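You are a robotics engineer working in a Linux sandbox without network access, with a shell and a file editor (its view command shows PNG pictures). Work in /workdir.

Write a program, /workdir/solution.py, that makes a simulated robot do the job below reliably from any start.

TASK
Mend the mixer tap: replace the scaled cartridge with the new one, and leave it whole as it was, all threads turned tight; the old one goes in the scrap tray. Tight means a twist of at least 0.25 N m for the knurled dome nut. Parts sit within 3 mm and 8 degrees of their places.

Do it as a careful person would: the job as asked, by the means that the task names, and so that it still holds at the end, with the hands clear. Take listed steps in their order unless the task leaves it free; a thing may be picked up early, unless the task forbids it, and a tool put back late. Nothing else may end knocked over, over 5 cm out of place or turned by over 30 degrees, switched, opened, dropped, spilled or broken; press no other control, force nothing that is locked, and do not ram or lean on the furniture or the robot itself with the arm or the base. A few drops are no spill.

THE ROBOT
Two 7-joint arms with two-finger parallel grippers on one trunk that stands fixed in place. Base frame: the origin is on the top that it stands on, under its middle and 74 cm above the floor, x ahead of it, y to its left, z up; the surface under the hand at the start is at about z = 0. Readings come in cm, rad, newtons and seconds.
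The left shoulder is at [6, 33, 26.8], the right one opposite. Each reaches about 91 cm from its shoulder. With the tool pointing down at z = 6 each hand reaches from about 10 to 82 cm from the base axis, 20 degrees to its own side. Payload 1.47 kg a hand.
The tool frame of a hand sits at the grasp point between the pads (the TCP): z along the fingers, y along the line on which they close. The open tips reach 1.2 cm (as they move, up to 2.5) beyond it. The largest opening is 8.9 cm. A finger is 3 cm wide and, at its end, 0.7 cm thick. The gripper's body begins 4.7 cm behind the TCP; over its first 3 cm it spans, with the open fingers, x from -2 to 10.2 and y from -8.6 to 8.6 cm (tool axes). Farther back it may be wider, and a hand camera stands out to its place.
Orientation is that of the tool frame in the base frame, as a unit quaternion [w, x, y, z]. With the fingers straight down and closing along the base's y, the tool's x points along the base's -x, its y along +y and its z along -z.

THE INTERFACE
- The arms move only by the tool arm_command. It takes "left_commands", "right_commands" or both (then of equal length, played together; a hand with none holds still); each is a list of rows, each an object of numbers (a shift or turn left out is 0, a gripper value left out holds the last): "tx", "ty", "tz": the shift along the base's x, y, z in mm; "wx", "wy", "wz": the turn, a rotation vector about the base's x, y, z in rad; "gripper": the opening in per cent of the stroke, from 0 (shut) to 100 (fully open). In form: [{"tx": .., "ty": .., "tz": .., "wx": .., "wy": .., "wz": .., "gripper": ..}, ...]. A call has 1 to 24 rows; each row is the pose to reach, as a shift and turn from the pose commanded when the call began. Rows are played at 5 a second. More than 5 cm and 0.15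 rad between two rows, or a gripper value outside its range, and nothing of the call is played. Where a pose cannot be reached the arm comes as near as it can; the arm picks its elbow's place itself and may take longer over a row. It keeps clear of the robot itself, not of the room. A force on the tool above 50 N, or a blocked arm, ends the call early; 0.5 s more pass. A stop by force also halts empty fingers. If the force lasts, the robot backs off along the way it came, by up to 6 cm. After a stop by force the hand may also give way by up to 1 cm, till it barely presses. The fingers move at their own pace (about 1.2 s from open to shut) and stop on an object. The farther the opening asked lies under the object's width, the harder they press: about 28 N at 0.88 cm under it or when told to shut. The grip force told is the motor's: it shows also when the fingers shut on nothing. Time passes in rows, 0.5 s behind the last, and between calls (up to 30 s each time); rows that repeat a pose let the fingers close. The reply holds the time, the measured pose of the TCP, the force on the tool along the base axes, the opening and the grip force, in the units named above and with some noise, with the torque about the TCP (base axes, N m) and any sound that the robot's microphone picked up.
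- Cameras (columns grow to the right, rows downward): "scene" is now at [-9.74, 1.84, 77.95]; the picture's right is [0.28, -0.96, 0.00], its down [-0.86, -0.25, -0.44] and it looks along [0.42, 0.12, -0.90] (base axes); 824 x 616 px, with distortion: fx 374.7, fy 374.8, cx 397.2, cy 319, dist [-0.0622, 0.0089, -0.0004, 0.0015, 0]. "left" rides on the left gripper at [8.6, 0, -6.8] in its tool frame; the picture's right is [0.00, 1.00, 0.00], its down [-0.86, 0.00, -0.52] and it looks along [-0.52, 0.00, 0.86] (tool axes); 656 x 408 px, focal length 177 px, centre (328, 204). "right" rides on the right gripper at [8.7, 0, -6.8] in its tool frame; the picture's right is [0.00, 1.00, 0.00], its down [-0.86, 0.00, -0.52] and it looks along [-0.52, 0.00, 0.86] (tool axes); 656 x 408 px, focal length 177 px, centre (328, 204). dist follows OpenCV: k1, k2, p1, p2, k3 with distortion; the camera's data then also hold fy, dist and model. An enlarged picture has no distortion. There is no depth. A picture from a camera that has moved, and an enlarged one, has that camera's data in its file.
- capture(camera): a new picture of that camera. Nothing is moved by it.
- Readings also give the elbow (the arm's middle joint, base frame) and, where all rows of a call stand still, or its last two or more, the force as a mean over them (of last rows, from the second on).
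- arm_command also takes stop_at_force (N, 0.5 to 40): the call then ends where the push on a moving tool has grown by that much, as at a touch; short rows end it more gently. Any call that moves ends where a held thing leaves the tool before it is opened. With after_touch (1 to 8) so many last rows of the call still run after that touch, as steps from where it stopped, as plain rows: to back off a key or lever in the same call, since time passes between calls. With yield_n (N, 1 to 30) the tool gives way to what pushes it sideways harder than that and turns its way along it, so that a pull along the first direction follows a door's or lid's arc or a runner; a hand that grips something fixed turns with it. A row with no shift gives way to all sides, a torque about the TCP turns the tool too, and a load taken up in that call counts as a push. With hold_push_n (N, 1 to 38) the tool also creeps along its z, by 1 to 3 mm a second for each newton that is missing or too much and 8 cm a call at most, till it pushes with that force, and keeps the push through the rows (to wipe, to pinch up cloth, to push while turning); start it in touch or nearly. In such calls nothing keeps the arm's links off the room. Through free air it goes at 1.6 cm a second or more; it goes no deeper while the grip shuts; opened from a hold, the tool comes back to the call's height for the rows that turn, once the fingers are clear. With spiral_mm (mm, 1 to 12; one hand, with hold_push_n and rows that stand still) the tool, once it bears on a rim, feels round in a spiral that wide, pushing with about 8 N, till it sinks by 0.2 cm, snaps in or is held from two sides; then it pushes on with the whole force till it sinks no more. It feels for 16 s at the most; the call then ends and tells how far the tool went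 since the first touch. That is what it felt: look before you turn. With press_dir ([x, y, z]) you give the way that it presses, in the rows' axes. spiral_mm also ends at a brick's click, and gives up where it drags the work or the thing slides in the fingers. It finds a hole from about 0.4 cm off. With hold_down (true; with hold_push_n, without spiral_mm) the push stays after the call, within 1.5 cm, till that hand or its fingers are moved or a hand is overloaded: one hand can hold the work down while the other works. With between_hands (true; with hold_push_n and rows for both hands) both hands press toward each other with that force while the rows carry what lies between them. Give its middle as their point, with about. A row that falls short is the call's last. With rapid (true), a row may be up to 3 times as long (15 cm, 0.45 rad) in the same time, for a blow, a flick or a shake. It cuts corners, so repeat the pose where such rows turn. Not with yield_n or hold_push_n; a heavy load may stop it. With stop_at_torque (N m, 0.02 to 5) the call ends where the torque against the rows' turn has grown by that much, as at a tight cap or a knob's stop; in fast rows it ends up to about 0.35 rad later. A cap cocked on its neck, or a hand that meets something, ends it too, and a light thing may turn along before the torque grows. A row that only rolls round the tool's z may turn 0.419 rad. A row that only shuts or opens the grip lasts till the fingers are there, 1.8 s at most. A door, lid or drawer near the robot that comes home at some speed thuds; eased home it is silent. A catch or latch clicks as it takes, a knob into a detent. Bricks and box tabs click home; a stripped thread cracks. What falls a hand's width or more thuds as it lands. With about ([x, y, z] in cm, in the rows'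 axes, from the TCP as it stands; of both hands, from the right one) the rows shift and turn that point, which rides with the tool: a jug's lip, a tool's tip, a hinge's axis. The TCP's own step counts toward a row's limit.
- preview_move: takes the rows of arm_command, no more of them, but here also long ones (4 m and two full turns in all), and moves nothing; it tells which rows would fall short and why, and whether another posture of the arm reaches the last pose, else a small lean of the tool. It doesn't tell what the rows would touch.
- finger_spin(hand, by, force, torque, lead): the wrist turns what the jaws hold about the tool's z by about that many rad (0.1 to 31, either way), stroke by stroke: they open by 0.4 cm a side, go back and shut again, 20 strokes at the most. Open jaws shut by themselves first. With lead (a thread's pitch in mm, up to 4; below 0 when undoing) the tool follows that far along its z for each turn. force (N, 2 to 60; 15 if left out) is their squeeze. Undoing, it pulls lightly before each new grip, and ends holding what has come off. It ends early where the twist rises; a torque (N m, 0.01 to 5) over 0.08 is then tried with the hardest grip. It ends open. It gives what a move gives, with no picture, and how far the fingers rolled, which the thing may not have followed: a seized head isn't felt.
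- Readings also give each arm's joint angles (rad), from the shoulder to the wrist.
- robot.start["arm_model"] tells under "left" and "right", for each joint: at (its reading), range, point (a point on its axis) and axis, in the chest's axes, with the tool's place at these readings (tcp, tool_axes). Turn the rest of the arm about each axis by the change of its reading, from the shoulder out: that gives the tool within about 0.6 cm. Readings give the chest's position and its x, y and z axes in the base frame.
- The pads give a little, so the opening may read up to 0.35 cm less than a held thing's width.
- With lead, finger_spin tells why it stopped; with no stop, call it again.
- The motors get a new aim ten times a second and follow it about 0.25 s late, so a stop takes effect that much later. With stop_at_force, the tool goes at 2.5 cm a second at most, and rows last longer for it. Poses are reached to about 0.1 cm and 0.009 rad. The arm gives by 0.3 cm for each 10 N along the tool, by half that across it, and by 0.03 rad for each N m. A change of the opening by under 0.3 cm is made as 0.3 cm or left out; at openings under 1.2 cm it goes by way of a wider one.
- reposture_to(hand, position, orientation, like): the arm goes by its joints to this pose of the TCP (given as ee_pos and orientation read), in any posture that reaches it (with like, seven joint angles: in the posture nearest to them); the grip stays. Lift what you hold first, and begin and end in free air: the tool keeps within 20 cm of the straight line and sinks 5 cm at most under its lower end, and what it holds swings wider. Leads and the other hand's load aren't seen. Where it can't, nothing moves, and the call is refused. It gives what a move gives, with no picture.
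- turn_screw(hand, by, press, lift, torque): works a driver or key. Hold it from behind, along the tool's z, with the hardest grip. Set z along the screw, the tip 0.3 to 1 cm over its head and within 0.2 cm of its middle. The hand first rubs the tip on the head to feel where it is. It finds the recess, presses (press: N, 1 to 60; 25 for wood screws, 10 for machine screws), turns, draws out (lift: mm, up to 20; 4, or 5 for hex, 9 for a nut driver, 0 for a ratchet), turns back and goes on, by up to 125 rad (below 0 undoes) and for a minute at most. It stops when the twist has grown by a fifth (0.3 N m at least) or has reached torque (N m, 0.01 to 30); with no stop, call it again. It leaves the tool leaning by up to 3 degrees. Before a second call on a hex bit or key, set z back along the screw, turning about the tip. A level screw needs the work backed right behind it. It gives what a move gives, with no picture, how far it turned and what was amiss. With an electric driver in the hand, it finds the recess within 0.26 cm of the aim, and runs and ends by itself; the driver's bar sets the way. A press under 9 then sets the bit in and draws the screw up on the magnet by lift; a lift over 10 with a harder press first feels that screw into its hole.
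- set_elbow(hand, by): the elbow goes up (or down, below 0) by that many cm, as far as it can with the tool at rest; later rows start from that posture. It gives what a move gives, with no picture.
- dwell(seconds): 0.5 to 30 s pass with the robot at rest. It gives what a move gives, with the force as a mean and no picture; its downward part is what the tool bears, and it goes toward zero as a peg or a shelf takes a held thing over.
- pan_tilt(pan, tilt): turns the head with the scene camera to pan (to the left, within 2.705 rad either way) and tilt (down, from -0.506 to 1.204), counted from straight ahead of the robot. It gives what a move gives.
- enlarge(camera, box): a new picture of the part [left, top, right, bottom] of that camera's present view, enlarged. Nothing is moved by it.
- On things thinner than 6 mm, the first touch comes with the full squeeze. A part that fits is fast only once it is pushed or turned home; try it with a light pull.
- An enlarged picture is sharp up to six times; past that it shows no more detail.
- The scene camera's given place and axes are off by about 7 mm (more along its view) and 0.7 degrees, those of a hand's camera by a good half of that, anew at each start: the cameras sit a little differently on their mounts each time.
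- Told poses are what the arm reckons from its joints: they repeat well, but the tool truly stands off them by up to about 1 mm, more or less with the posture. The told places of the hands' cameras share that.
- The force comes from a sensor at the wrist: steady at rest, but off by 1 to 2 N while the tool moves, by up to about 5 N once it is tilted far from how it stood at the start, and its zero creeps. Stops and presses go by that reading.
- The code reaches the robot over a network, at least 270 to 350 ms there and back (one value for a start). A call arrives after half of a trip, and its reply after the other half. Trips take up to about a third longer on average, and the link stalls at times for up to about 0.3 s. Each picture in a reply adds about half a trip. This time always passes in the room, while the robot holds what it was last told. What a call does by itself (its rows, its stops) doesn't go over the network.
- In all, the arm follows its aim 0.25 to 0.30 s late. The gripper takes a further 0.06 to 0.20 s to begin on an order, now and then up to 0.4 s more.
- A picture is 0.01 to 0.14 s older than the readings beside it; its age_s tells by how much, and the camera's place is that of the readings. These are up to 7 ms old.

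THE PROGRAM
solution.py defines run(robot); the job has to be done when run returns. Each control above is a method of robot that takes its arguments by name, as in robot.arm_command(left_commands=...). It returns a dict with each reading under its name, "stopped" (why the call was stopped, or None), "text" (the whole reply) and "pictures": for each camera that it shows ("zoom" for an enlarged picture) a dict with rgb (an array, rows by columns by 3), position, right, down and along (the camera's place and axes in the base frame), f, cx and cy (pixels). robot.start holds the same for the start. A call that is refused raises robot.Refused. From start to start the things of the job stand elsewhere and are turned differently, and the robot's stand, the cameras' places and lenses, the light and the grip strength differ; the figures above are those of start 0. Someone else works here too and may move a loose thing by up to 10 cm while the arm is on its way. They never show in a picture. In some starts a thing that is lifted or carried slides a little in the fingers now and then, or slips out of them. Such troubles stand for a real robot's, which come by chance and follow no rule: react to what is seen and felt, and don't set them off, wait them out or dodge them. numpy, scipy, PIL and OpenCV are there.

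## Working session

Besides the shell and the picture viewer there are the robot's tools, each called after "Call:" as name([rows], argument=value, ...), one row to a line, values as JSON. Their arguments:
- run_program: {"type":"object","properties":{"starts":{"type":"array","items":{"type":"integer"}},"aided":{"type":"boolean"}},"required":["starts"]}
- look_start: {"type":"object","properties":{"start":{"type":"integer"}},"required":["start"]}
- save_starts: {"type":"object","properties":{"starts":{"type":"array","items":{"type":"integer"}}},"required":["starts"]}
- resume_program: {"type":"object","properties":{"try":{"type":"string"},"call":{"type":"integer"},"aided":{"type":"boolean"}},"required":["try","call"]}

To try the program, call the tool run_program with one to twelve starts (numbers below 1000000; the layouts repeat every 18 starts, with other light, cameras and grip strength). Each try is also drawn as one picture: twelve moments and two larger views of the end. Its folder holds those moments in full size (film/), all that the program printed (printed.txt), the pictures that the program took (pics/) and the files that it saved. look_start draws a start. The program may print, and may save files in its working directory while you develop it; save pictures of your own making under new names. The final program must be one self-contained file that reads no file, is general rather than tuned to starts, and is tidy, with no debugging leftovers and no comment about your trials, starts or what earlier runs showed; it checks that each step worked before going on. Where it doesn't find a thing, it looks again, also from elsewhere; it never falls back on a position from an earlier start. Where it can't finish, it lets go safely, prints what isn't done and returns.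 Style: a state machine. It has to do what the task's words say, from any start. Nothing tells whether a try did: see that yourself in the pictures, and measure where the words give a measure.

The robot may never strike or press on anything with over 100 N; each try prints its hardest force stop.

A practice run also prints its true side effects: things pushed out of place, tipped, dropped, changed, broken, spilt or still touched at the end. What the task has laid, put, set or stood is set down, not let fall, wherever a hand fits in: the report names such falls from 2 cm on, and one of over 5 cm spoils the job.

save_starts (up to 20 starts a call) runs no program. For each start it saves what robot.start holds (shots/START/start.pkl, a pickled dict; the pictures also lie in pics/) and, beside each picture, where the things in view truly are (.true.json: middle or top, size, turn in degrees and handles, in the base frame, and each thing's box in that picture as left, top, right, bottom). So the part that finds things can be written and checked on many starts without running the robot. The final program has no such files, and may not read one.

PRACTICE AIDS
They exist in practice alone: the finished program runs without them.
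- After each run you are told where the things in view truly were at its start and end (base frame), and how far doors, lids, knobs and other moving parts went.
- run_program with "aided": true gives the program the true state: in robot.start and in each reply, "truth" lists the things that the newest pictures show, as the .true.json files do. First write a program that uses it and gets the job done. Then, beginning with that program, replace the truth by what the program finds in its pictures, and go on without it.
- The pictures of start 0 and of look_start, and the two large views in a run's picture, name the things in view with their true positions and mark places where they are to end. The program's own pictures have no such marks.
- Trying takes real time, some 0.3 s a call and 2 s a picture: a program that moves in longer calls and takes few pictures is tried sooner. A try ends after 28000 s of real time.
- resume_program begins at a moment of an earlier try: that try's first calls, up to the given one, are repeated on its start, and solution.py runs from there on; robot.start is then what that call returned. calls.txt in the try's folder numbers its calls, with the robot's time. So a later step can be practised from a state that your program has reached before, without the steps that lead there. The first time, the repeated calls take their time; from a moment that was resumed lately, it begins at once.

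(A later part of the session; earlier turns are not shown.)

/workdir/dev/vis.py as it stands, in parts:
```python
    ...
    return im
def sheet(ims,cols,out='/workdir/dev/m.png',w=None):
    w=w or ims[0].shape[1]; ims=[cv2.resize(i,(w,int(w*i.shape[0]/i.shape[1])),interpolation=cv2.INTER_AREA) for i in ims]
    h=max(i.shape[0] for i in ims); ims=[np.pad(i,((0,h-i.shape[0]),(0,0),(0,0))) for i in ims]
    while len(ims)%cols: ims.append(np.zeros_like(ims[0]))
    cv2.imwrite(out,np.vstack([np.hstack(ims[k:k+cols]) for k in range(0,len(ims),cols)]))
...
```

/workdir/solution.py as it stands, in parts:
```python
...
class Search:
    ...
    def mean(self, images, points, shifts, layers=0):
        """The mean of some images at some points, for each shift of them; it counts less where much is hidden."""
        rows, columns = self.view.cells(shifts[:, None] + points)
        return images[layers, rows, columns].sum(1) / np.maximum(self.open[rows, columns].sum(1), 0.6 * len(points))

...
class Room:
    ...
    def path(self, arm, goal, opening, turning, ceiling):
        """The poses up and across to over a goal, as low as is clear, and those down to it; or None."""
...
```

Call:
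run_program(starts=[412,413,414,415,416,417,418,419,420,421,422,423], aided=false)

```text
start 412: the program ran to its end; ended at 622 s after 367 calls; force stops 0; side effects: none; picture: runs/051_start412/film.png
truly, at the start (base frame, cm): new cartridge middle [3.1, 14.3, 3.3], turned 132.0 degrees; knurled dome nut middle [26.9, 15.6, 10.9], turned -45.0 degrees; tap lever middle [24.4, 13.1, 14.1], turned -45.0 degrees; scrap top [12.5, -4.6, 0.4], turned -130.0 degrees; leaflet middle [52.8, 0.1, 13.3], turned -150.0 degrees
truly, at the end (base frame, cm): new cartridge middle [26.9, 15.6, 11.0], turned 135.0 degrees; knurled dome nut middle [26.9, 15.6, 10.9], turned -55.0 degrees; tap lever middle [24.4, 13.2, 14.1], turned -46.0 degrees; scaled cartridge middle [12.6, -4.6, 3.7], turned -103.0 degrees; scrap top [12.5, -4.6, 0.4], turned -130.0 degrees; scrap tray middle [12.5, -4.6, 1.5], turned -130.0 degrees; leaflet middle [52.8, 0.1, 13.3], turned -150.0 degrees
The dome nut withstands 0.52 N m.
The tap is mended.

start 413: the program ran to its end; ended at 697 s after 390 calls; force stops 0; side effects: none; picture: runs/051_start413/film.png
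truly, at the start (base frame, cm): new cartridge middle [22.4, -5.2, 3.3], turned -21.0 degrees; knurled dome nut middle [18.0, 10.0, 10.9], turned 0.0 degrees; tap lever middle [18.0, 6.5, 14.1], turned 0.0 degrees; scrap top [23.5, -18.8, 0.4], turned -57.0 degrees; leaflet middle [49.2, 2.0, 13.3], turned -94.0 degrees; scrap tray middle [23.5, -18.8, 1.5], turned -57.0 degrees
truly, at the end (base frame, cm): new cartridge middle [18.0, 9.9, 11.0], turned -1.0 degrees; knurled dome nut middle [18.0, 10.0, 10.9], turned -138.0 degrees; tap lever middle [18.0, 6.5, 14.1], turned 1.0 degrees; scaled cartridge middle [23.5, -18.9, 3.7], turned 18.0 degrees; scrap top [23.5, -18.8, 0.4], turned -57.0 degrees; scrap tray middle [23.5, -18.8, 1.5], turned -57.0 degrees; leaflet middle [49.2, 2.0, 13.3], turned -94.0 degrees
Setback in undoing the dome nut: the dome nut slipped out of the fingers.
Setback in undoing the dome nut: the dome nut slipped out of the fingers.
The dome nut withstands 0.54 N m.
The tap is mended.

start 414: the program ran to its end; ended at 1047 s after 600 calls; force stops 0; side effects: none; picture: runs/051_start414/film.png
truly, at the start (base frame, cm): new cartridge middle [13.0, 10.1, 3.3], turned 11.0 degrees; knurled dome nut middle [18.0, 25.0, 10.9], turned 0.0 degrees; tap lever middle [18.0, 21.5, 14.1], turned 0.0 degrees; scrap top [18.9, -10.4, 0.4], turned -65.0 degrees; leaflet middle [39.6, 37.4, 13.3], turned -75.0 degrees; scrap tray middle [18.9, -10.4, 1.5], turned -65.0 degrees
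truly, at the end (base frame, cm): new cartridge middle [18.1, 25.0, 11.0], turned 0.0 degrees; knurled dome nut middle [18.0, 25.0, 10.9], turned 38.0 degrees; tap lever middle [18.0, 21.5, 14.1], turned 0.0 degrees; scaled cartridge middle [19.2, -10.3, 3.7], turned 60.0 degrees; scrap top [18.9, -10.4, 0.4], turned -65.0 degrees; scrap tray middle [18.9, -10.4, 1.5], turned -65.0 degrees; leaflet middle [39.6, 37.4, 13.3], turned -75.0 degrees
Setback in fitting the new cartridge: the new cartridge slipped out of the fingers.
Setback in setting the dome nut on: the dome nut slipped out of the fingers.
Setback in setting the dome nut on: the dome nut slipped out of the fingers.
The dome nut withstands 0.48 N m.
The tap is mended.

start 415: the program ran to its end; ended at 628 s after 352 calls; force stops 0; side effects: none; picture: runs/051_start415/film.png
truly, at the start (base frame, cm): new cartridge middle [21.1, 26.3, 3.3], turned -143.0 degrees; knurled dome nut middle [33.9, 22.6, 10.9], turned -45.0 degrees; tap lever middle [31.5, 20.2, 14.1], turned -45.0 degrees; scrap top [20.8, 10.5, 0.4], turned -53.0 degrees; leaflet middle [52.7, 6.1, 13.3], turned -130.0 degrees; scrap tray middle [20.8, 10.5, 1.5], turned -53.0 degrees
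truly, at the end (base frame, cm): knurled dome nut middle [33.9, 22.6, 10.9], turned -46.0 degrees; tap lever middle [31.5, 20.2, 14.1], turned -45.0 degrees; scaled cartridge middle [21.0, 10.4, 3.7], turned -56.0 degrees; scrap top [20.8, 10.5, 0.4], turned -53.0 degrees; scrap tray middle [20.8, 10.5, 1.5], turned -53.0 degrees; leaflet middle [52.7, 6.1, 13.3], turned -130.0 degrees
The dome nut withstands 0.42 N m.
The tap is mended.

start 416: the program ran to its end; ended at 572 s after 324 calls; force stops 0; side effects: none; picture: runs/051_start416/film.png
truly, at the start (base frame, cm): new cartridge middle [11.0, 1.2, 3.3], turned 122.0 degrees; knurled dome nut middle [18.0, 15.0, 10.9], turned 0.0 degrees; tap lever middle [18.0, 11.5, 14.1], turned 0.0 degrees; scrap top [18.8, -15.9, 0.4], turned -118.0 degrees; leaflet middle [49.8, 3.4, 13.3], turned -103.0 degrees
truly, at the end (base frame, cm): knurled dome nut middle [18.0, 15.0, 10.9], turned -57.0 degrees; tap lever middle [18.0, 11.5, 14.1], turned 1.0 degrees; scaled cartridge middle [19.9, -14.7, 3.7], turned -37.0 degrees; scrap top [18.8, -15.9, 0.4], turned -118.0 degrees; scrap tray middle [18.8, -15.9, 1.5], turned -118.0 degrees; leaflet middle [49.8, 3.4, 13.3], turned -103.0 degrees
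The dome nut withstands 0.45 N m.
The tap is mended.

start 417: the program ran to its end; ended at 587 s after 315 calls; force stops 0; side effects: none; picture: runs/051_start417/film.png
truly, at the start (base frame, cm): new cartridge middle [15.7, 23.6, 3.3], turned -70.0 degrees; knurled dome nut middle [23.0, 15.0, 10.9], turned 0.0 degrees; tap lever middle [23.0, 11.5, 14.1], turned 0.0 degrees; scrap top [29.2, -13.9, 0.4], turned -87.0 degrees; leaflet middle [53.1, 4.7, 13.3], turned -69.0 degrees; scrap tray middle [29.2, -13.9, 1.5], turned -87.0 degrees
truly, at the end (base frame, cm): new cartridge middle [23.0, 15.1, 11.0], turned 0.0 degrees; knurled dome nut middle [23.0, 15.0, 10.9], turned 7.0 degrees; tap lever middle [23.0, 11.5, 14.1], turned 1.0 degrees; scaled cartridge middle [29.5, -13.8, 3.7], turned -51.0 degrees; scrap top [29.2, -13.9, 0.4], turned -87.0 degrees; scrap tray middle [29.2, -13.9, 1.5], turned -87.0 degrees; leaflet middle [53.1, 4.7, 13.3], turned -69.0 degrees
The dome nut withstands 0.42 N m.
The tap is mended.

start 418: the program ran to its end; ended at 610 s after 341 calls; force stops 0; side effects: none; picture: runs/051_start418/film.png
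truly, at the start (base frame, cm): new cartridge middle [18.6, 25.5, 3.3], turned -87.0 degrees; knurled dome nut middle [33.9, 22.6, 10.9], turned -45.0 degrees; tap lever middle [31.5, 20.2, 14.1], turned -45.0 degrees; scrap top [17.7, -7.7, 0.4], turned -137.0 degrees; leaflet middle [50.4, 11.0, 13.3], turned -129.0 degrees
truly, at the end (base frame, cm): new cartridge middle [34.0, 22.6, 11.0], turned -45.0 degrees; knurled dome nut middle [33.9, 22.6, 10.9], turned -50.0 degrees; tap lever middle [31.5, 20.2, 14.1], turned -45.0 degrees; scaled cartridge middle [17.4, -7.5, 3.7], turned 106.0 degrees; scrap top [17.7, -7.7, 0.4], turned -137.0 degrees; scrap tray middle [17.7, -7.7, 1.5], turned -137.0 degrees; leaflet middle [50.4, 11.0, 13.3], turned -129.0 degrees
The dome nut withstands 0.50 N m.
The tap is mended.

start 419: the program ran to its end; ended at 580 s after 312 calls; force stops 0; side effects: none; picture: runs/051_start419/film.png
truly, at the start (base frame, cm): new cartridge middle [29.5, -32.1, 3.3], turned -7.0 degrees; knurled dome nut middle [23.0, -15.0, 10.9], turned 0.0 degrees; tap lever middle [23.0, -18.5, 14.1], turned 0.0 degrees; leaflet middle [50.8, -11.6, 13.3], turned -102.0 degrees
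truly, at the end (base frame, cm): new cartridge middle [23.0, -15.0, 11.0], turned 0.0 degrees; knurled dome nut middle [23.0, -15.0, 10.9], turned -63.0 degrees; tap lever middle [23.0, -18.5, 14.1], turned 0.0 degrees; scaled cartridge middle [17.1, -47.8, 3.7], turned -143.0 degrees; scrap top [17.2, -47.9, 0.4], turned -92.0 degrees; scrap tray middle [17.2, -47.9, 1.5], turned -92.0 degrees
The dome nut withstands 0.50 N m.
The tap is mended.

start 420: the program ran to its end; ended at 578 s after 323 calls; force stops 0; side effects: none; picture: runs/051_start420/film.png
truly, at the start (base frame, cm): new cartridge middle [30.7, -1.2, 3.3], turned 9.0 degrees; knurled dome nut middle [19.8, -8.5, 10.9], turned 45.0 degrees; tap lever middle [22.2, -10.9, 14.1], turned 45.0 degrees; scrap top [49.8, -26.6, 0.4], turned -67.0 degrees; leaflet middle [48.1, 4.2, 13.3], turned -50.0 degrees; scrap tray middle [49.8, -26.6, 1.5], turned -67.0 degrees
truly, at the end (base frame, cm): new cartridge middle [19.8, -8.5, 10.9], turned 45.0 degrees; knurled dome nut middle [19.8, -8.5, 10.9], turned 57.0 degrees; tap lever middle [22.2, -10.9, 14.1], turned 44.0 degrees; scaled cartridge middle [50.0, -26.7, 3.7], turned -82.0 degrees; scrap top [49.8, -26.6, 0.4], turned -67.0 degrees; scrap tray middle [49.8, -26.6, 1.5], turned -67.0 degrees; leaflet middle [48.1, 4.2, 13.3], turned -50.0 degrees
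The dome nut withstands 0.80 N m.
The tap is mended.

start 421: the program ran to its end; ended at 548 s after 309 calls; force stops 0; side effects: none; picture: runs/051_start421/film.png
truly, at the start (base frame, cm): new cartridge middle [18.0, 14.4, 3.3], turned 73.0 degrees; knurled dome nut middle [33.9, 22.6, 10.9], turned -45.0 degrees; tap lever middle [31.5, 20.2, 14.1], turned -45.0 degrees; scrap top [23.7, -0.5, 0.4], turned 160.0 degrees; leaflet middle [56.4, 12.6, 13.3], turned -118.0 degrees; scrap tray middle [23.7, -0.5, 1.5], turned 160.0 degrees
truly, at the end (base frame, cm): new cartridge middle [34.0, 22.6, 11.0], turned 135.0 degrees; knurled dome nut middle [33.9, 22.6, 10.9], turned -51.0 degrees; tap lever middle [31.5, 20.2, 14.1], turned -44.0 degrees; scaled cartridge middle [24.0, -0.5, 3.7], turned -152.0 degrees; scrap top [23.7, -0.5, 0.4], turned 160.0 degrees; scrap tray middle [23.7, -0.5, 1.5], turned 160.0 degrees; leaflet middle [56.4, 12.6, 13.3], turned -118.0 degrees
The dome nut withstands 0.51 N m.
The tap is mended.

start 422: the program ran to its end; ended at 560 s after 319 calls; force stops 0; side effects: none; picture: runs/051_start422/film.png
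truly, at the start (base frame, cm): new cartridge middle [23.6, 12.4, 3.3], turned -132.0 degrees; knurled dome nut middle [33.9, 22.6, 10.9], turned -45.0 degrees; tap lever middle [31.5, 20.2, 14.1], turned -45.0 degrees; scrap top [25.1, -2.2, 0.4], turned -51.0 degrees; leaflet middle [60.5, 14.3, 13.3], turned -116.0 degrees; scrap tray middle [25.1, -2.2, 1.5], turned -51.0 degrees
truly, at the end (base frame, cm): new cartridge middle [34.0, 22.6, 11.0], turned -45.0 degrees; knurled dome nut middle [33.9, 22.6, 10.9], turned -46.0 degrees; tap lever middle [31.5, 20.2, 14.1], turned -45.0 degrees; scaled cartridge middle [25.0, -2.3, 3.7], turned -152.0 degrees; scrap top [25.1, -2.2, 0.4], turned -51.0 degrees; scrap tray middle [25.1, -2.2, 1.5], turned -51.0 degrees; leaflet middle [60.5, 14.3, 13.3], turned -116.0 degrees
The dome nut withstands 0.43 N m.
The tap is mended.

start 423: the simulator could not run this start; take another
```

```bash
cd /workdir; md5sum solution.py dev/sol_051.py; diff -r src dev/src_051 && echo same; ls runs | tail -14; ls runs/051_start423 2>&1 | head; ls runs/051_start415/pics | tail -6
```

```text
ba11af8d6d12e5112b55bb672a160f57  solution.py
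ba11af8d6d12e5112b55bb672a160f57  dev/sol_051.py
same
050_start5
050_start7
050_start8
051_start412
051_start413
051_start414
051_start415
051_start416
051_start417
051_start418
051_start419
051_start420
051_start421
051_start422
ls: cannot access 'runs/051_start423': No such file or directory
390_zoom.json
390_zoom.png
395_zoom.json
395_zoom.png
396_zoom.json
396_zoom.png
```

View /workdir/runs/051_start415/film.png

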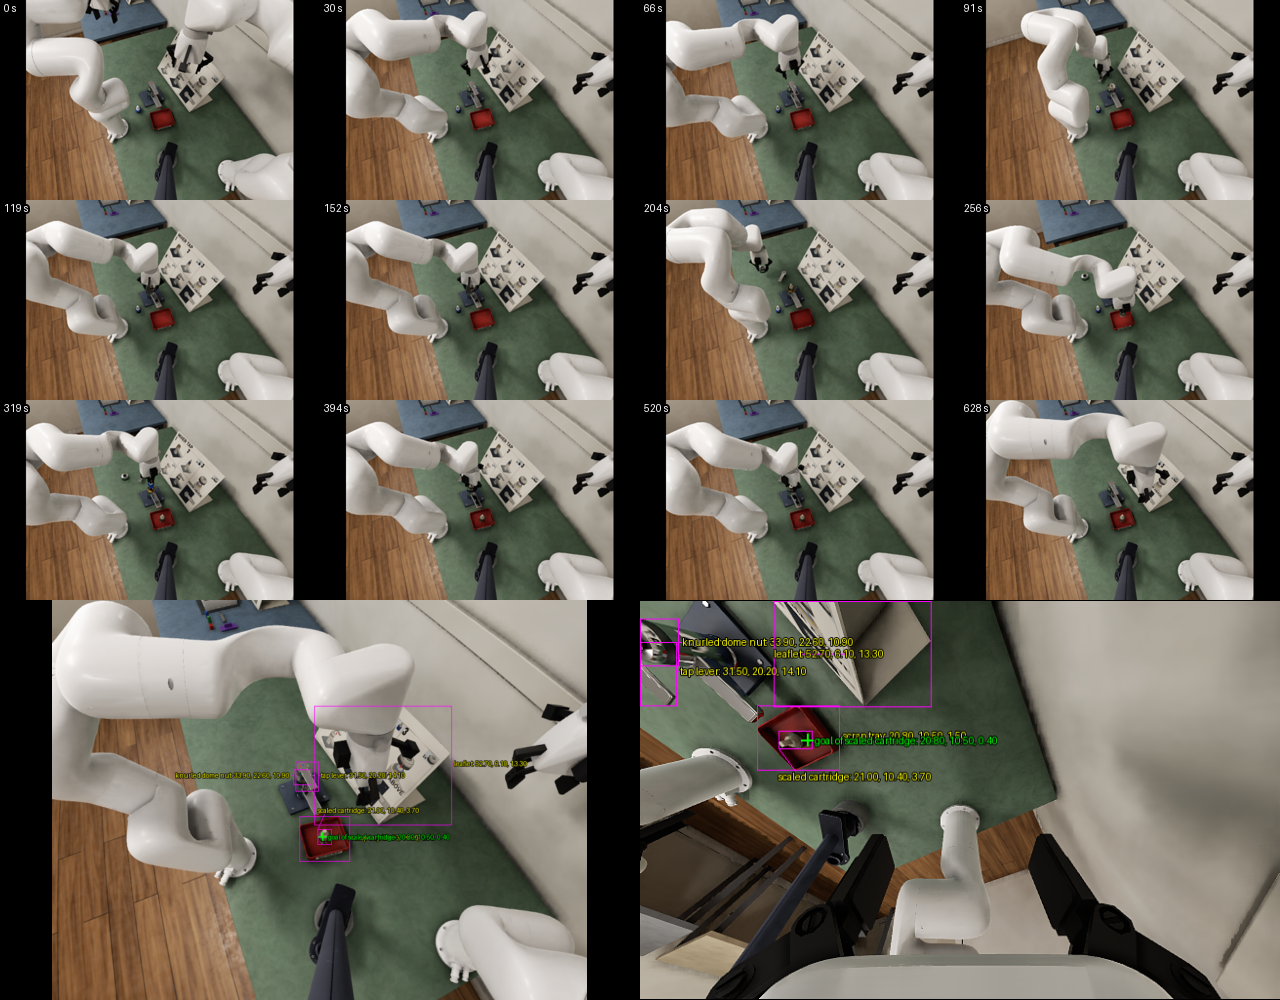

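Call:
run_program(starts=[441,424,425], aided=false)

```text
start 441: the program ran to its end; ended at 632 s after 336 calls; force stops 0; side effects: none; picture: runs/052_start441/film.png
truly, at the start (base frame, cm): new cartridge middle [46.5, -27.2, 3.3], turned -11.0 degrees; knurled dome nut middle [33.9, -22.6, 10.9], turned 45.0 degrees; tap lever middle [36.4, -25.1, 14.1], turned 45.0 degrees; scrap top [47.3, -52.1, 0.4], turned -56.0 degrees; leaflet middle [50.9, 5.7, 13.3], turned -37.0 degrees; scrap tray middle [47.3, -52.1, 1.5], turned -56.0 degrees
truly, at the end (base frame, cm): knurled dome nut middle [33.9, -22.6, 10.9], turned 30.0 degrees; tap lever middle [36.4, -25.0, 14.1], turned 46.0 degrees; scaled cartridge middle [47.3, -52.1, 3.7], turned 65.0 degrees; scrap top [47.3, -52.1, 0.4], turned -56.0 degrees; scrap tray middle [47.3, -52.1, 1.5], turned -56.0 degrees; leaflet middle [50.9, 5.7, 13.3], turned -37.0 degrees
Setback in setting the dome nut on: the dome nut slipped out of the fingers.
The dome nut withstands 0.44 N m.
The tap is mended.

start 424: the program ran to its end; ended at 593 s after 327 calls; force stops 0; side effects: none; picture: runs/052_start424/film.png
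truly, at the start (base frame, cm): new cartridge middle [11.0, 1.0, 3.3], turned -133.0 degrees; knurled dome nut middle [18.0, 10.0, 10.9], turned 0.0 degrees; tap lever middle [18.0, 6.5, 14.1], turned 0.0 degrees; scrap top [24.3, -12.0, 0.4], turned -140.0 degrees; leaflet middle [51.4, 10.8, 13.3], turned -100.0 degrees; scrap tray middle [24.3, -12.0, 1.5], turned -140.0 degrees
truly, at the end (base frame, cm): new cartridge middle [18.0, 10.1, 11.0], turned 0.0 degrees; knurled dome nut middle [18.0, 10.0, 10.9], turned -71.0 degrees; tap lever middle [18.0, 6.6, 14.1], turned 0.0 degrees; scaled cartridge middle [24.7, -11.9, 3.7], turned -42.0 degrees; scrap top [24.3, -12.0, 0.4], turned -140.0 degrees; scrap tray middle [24.3, -12.0, 1.5], turned -140.0 degrees; leaflet middle [51.4, 10.8, 13.3], turned -100.0 degrees
The dome nut withstands 0.56 N m.
The tap is mended.

start 425: the program ran to its end; ended at 594 s after 321 calls; force stops 0; side effects: none; picture: runs/052_start425/film.png
truly, at the start (base frame, cm): new cartridge middle [48.5, -52.0, 3.3], turned -138.0 degrees; knurled dome nut middle [33.9, -22.6, 10.9], turned 45.0 degrees; tap lever middle [36.4, -25.1, 14.1], turned 45.0 degrees; scrap top [55.0, -33.9, 0.4], turned -28.0 degrees; leaflet middle [49.9, -0.1, 13.3], turned -47.0 degrees
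truly, at the end (base frame, cm): new cartridge middle [34.0, -22.6, 11.0], turned -135.0 degrees; knurled dome nut middle [33.9, -22.6, 10.9], turned 62.0 degrees; tap lever middle [36.4, -25.1, 14.1], turned 45.0 degrees; scaled cartridge middle [54.9, -33.3, 3.7], turned 90.0 degrees; scrap top [55.0, -33.9, 0.4], turned -28.0 degrees; scrap tray middle [55.0, -33.9, 1.5], turned -28.0 degrees; leaflet middle [49.9, -0.1, 13.3], turned -47.0 degrees
The dome nut withstands 0.45 N m.
The tap is mended.
```

```bash
cd /workdir; md5sum solution.py
```

```text
ba11af8d6d12e5112b55bb672a160f57  solution.py
```

```bash
cd /workdir; python - <<'E'
import glob,cv2,numpy as np,json,os
rows=[]
for run in ('051_start415','051_start416','052_start441'):
    fs=sorted(glob.glob(f'runs/{run}/pics/*_zoom.png'))
    ims=[cv2.imread(f) for f in fs]
    def blue(im):
        h=cv2.cvtColor(im,cv2.COLOR_BGR2HSV); H,W=h.shape[:2]; h=h[H//4:3*H//4,W//4:3*W//4]
        return ((h[...,0]>98)&(h[...,0]<122)&(h[...,1]>120)&(h[...,2]>70)).mean()
    n=len(fs); pick=list(range(n-14,n-2))
    tiles=[]
    for i in pick:
        t=cv2.resize(ims[i],(260,162)); cv2.putText(t,f'{run[-3:]} {os.path.basename(fs[i])[:3]}',(3,15),0,0.5,(0,255,255),2); tiles.append(t)
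    rows+= [np.hstack(tiles[:6]),np.hstack(tiles[6:])]
cv2.imwrite('dev/m.png',np.vstack(rows))
E
python dev/lint.py | grep -v "^word\|^dup"; grep -n "open(\|truth\|pickle" solution.py; cmp solution.py runs/052_start441/solution.py && echo "solution.py is the version that was run"
```

```text
solution.py is the version that was run
```

View /workdir/dev/m.png

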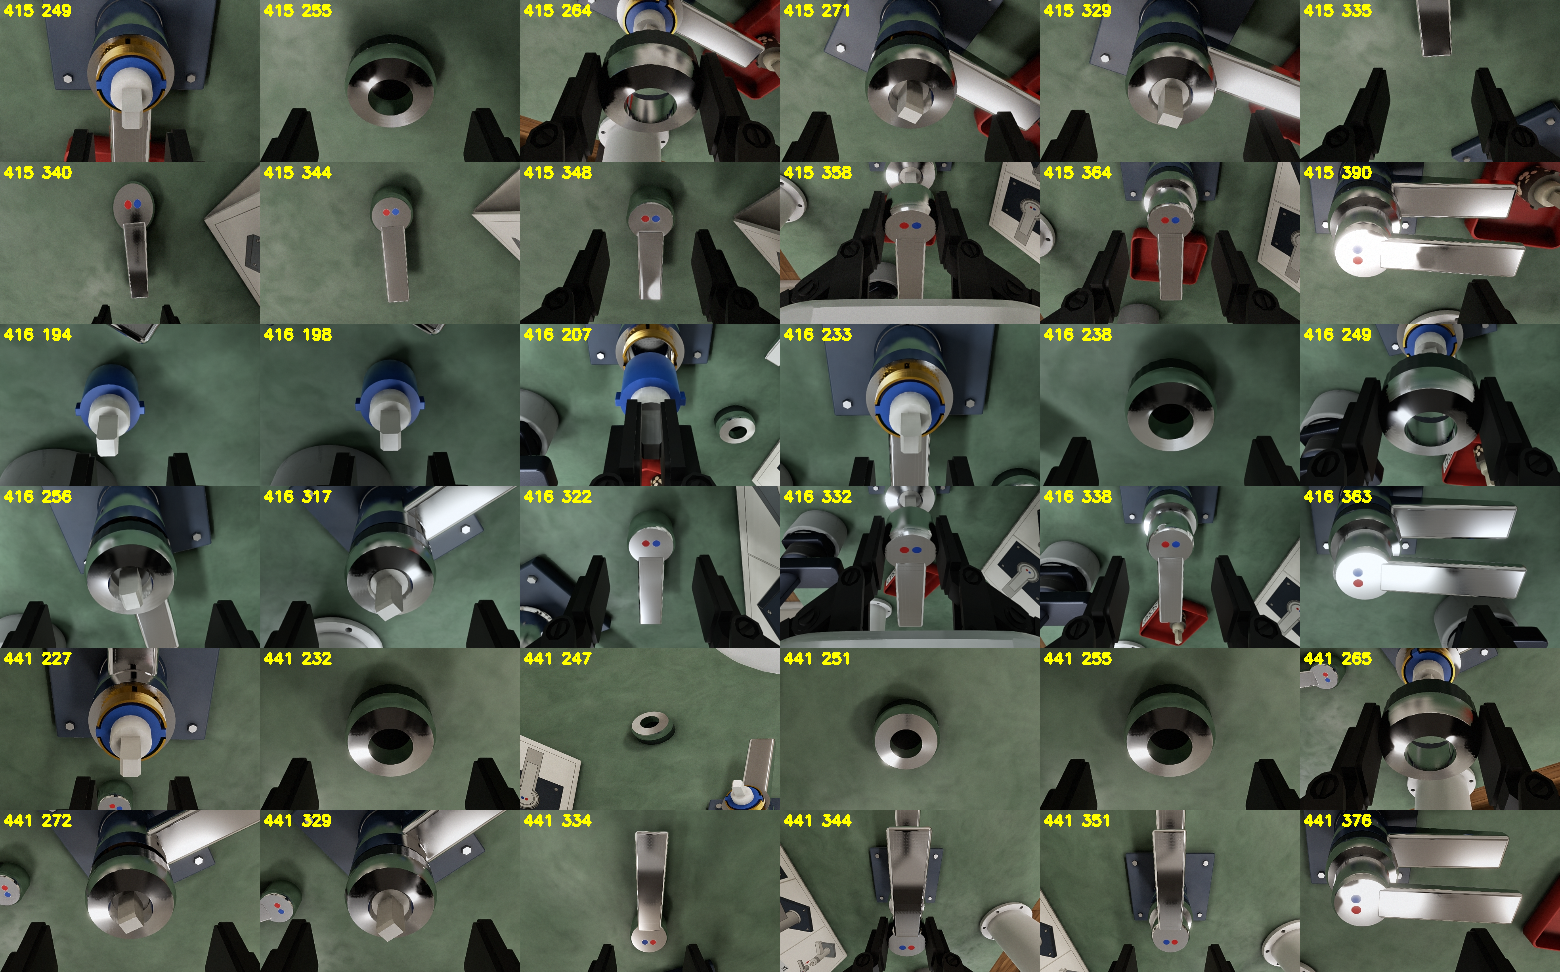

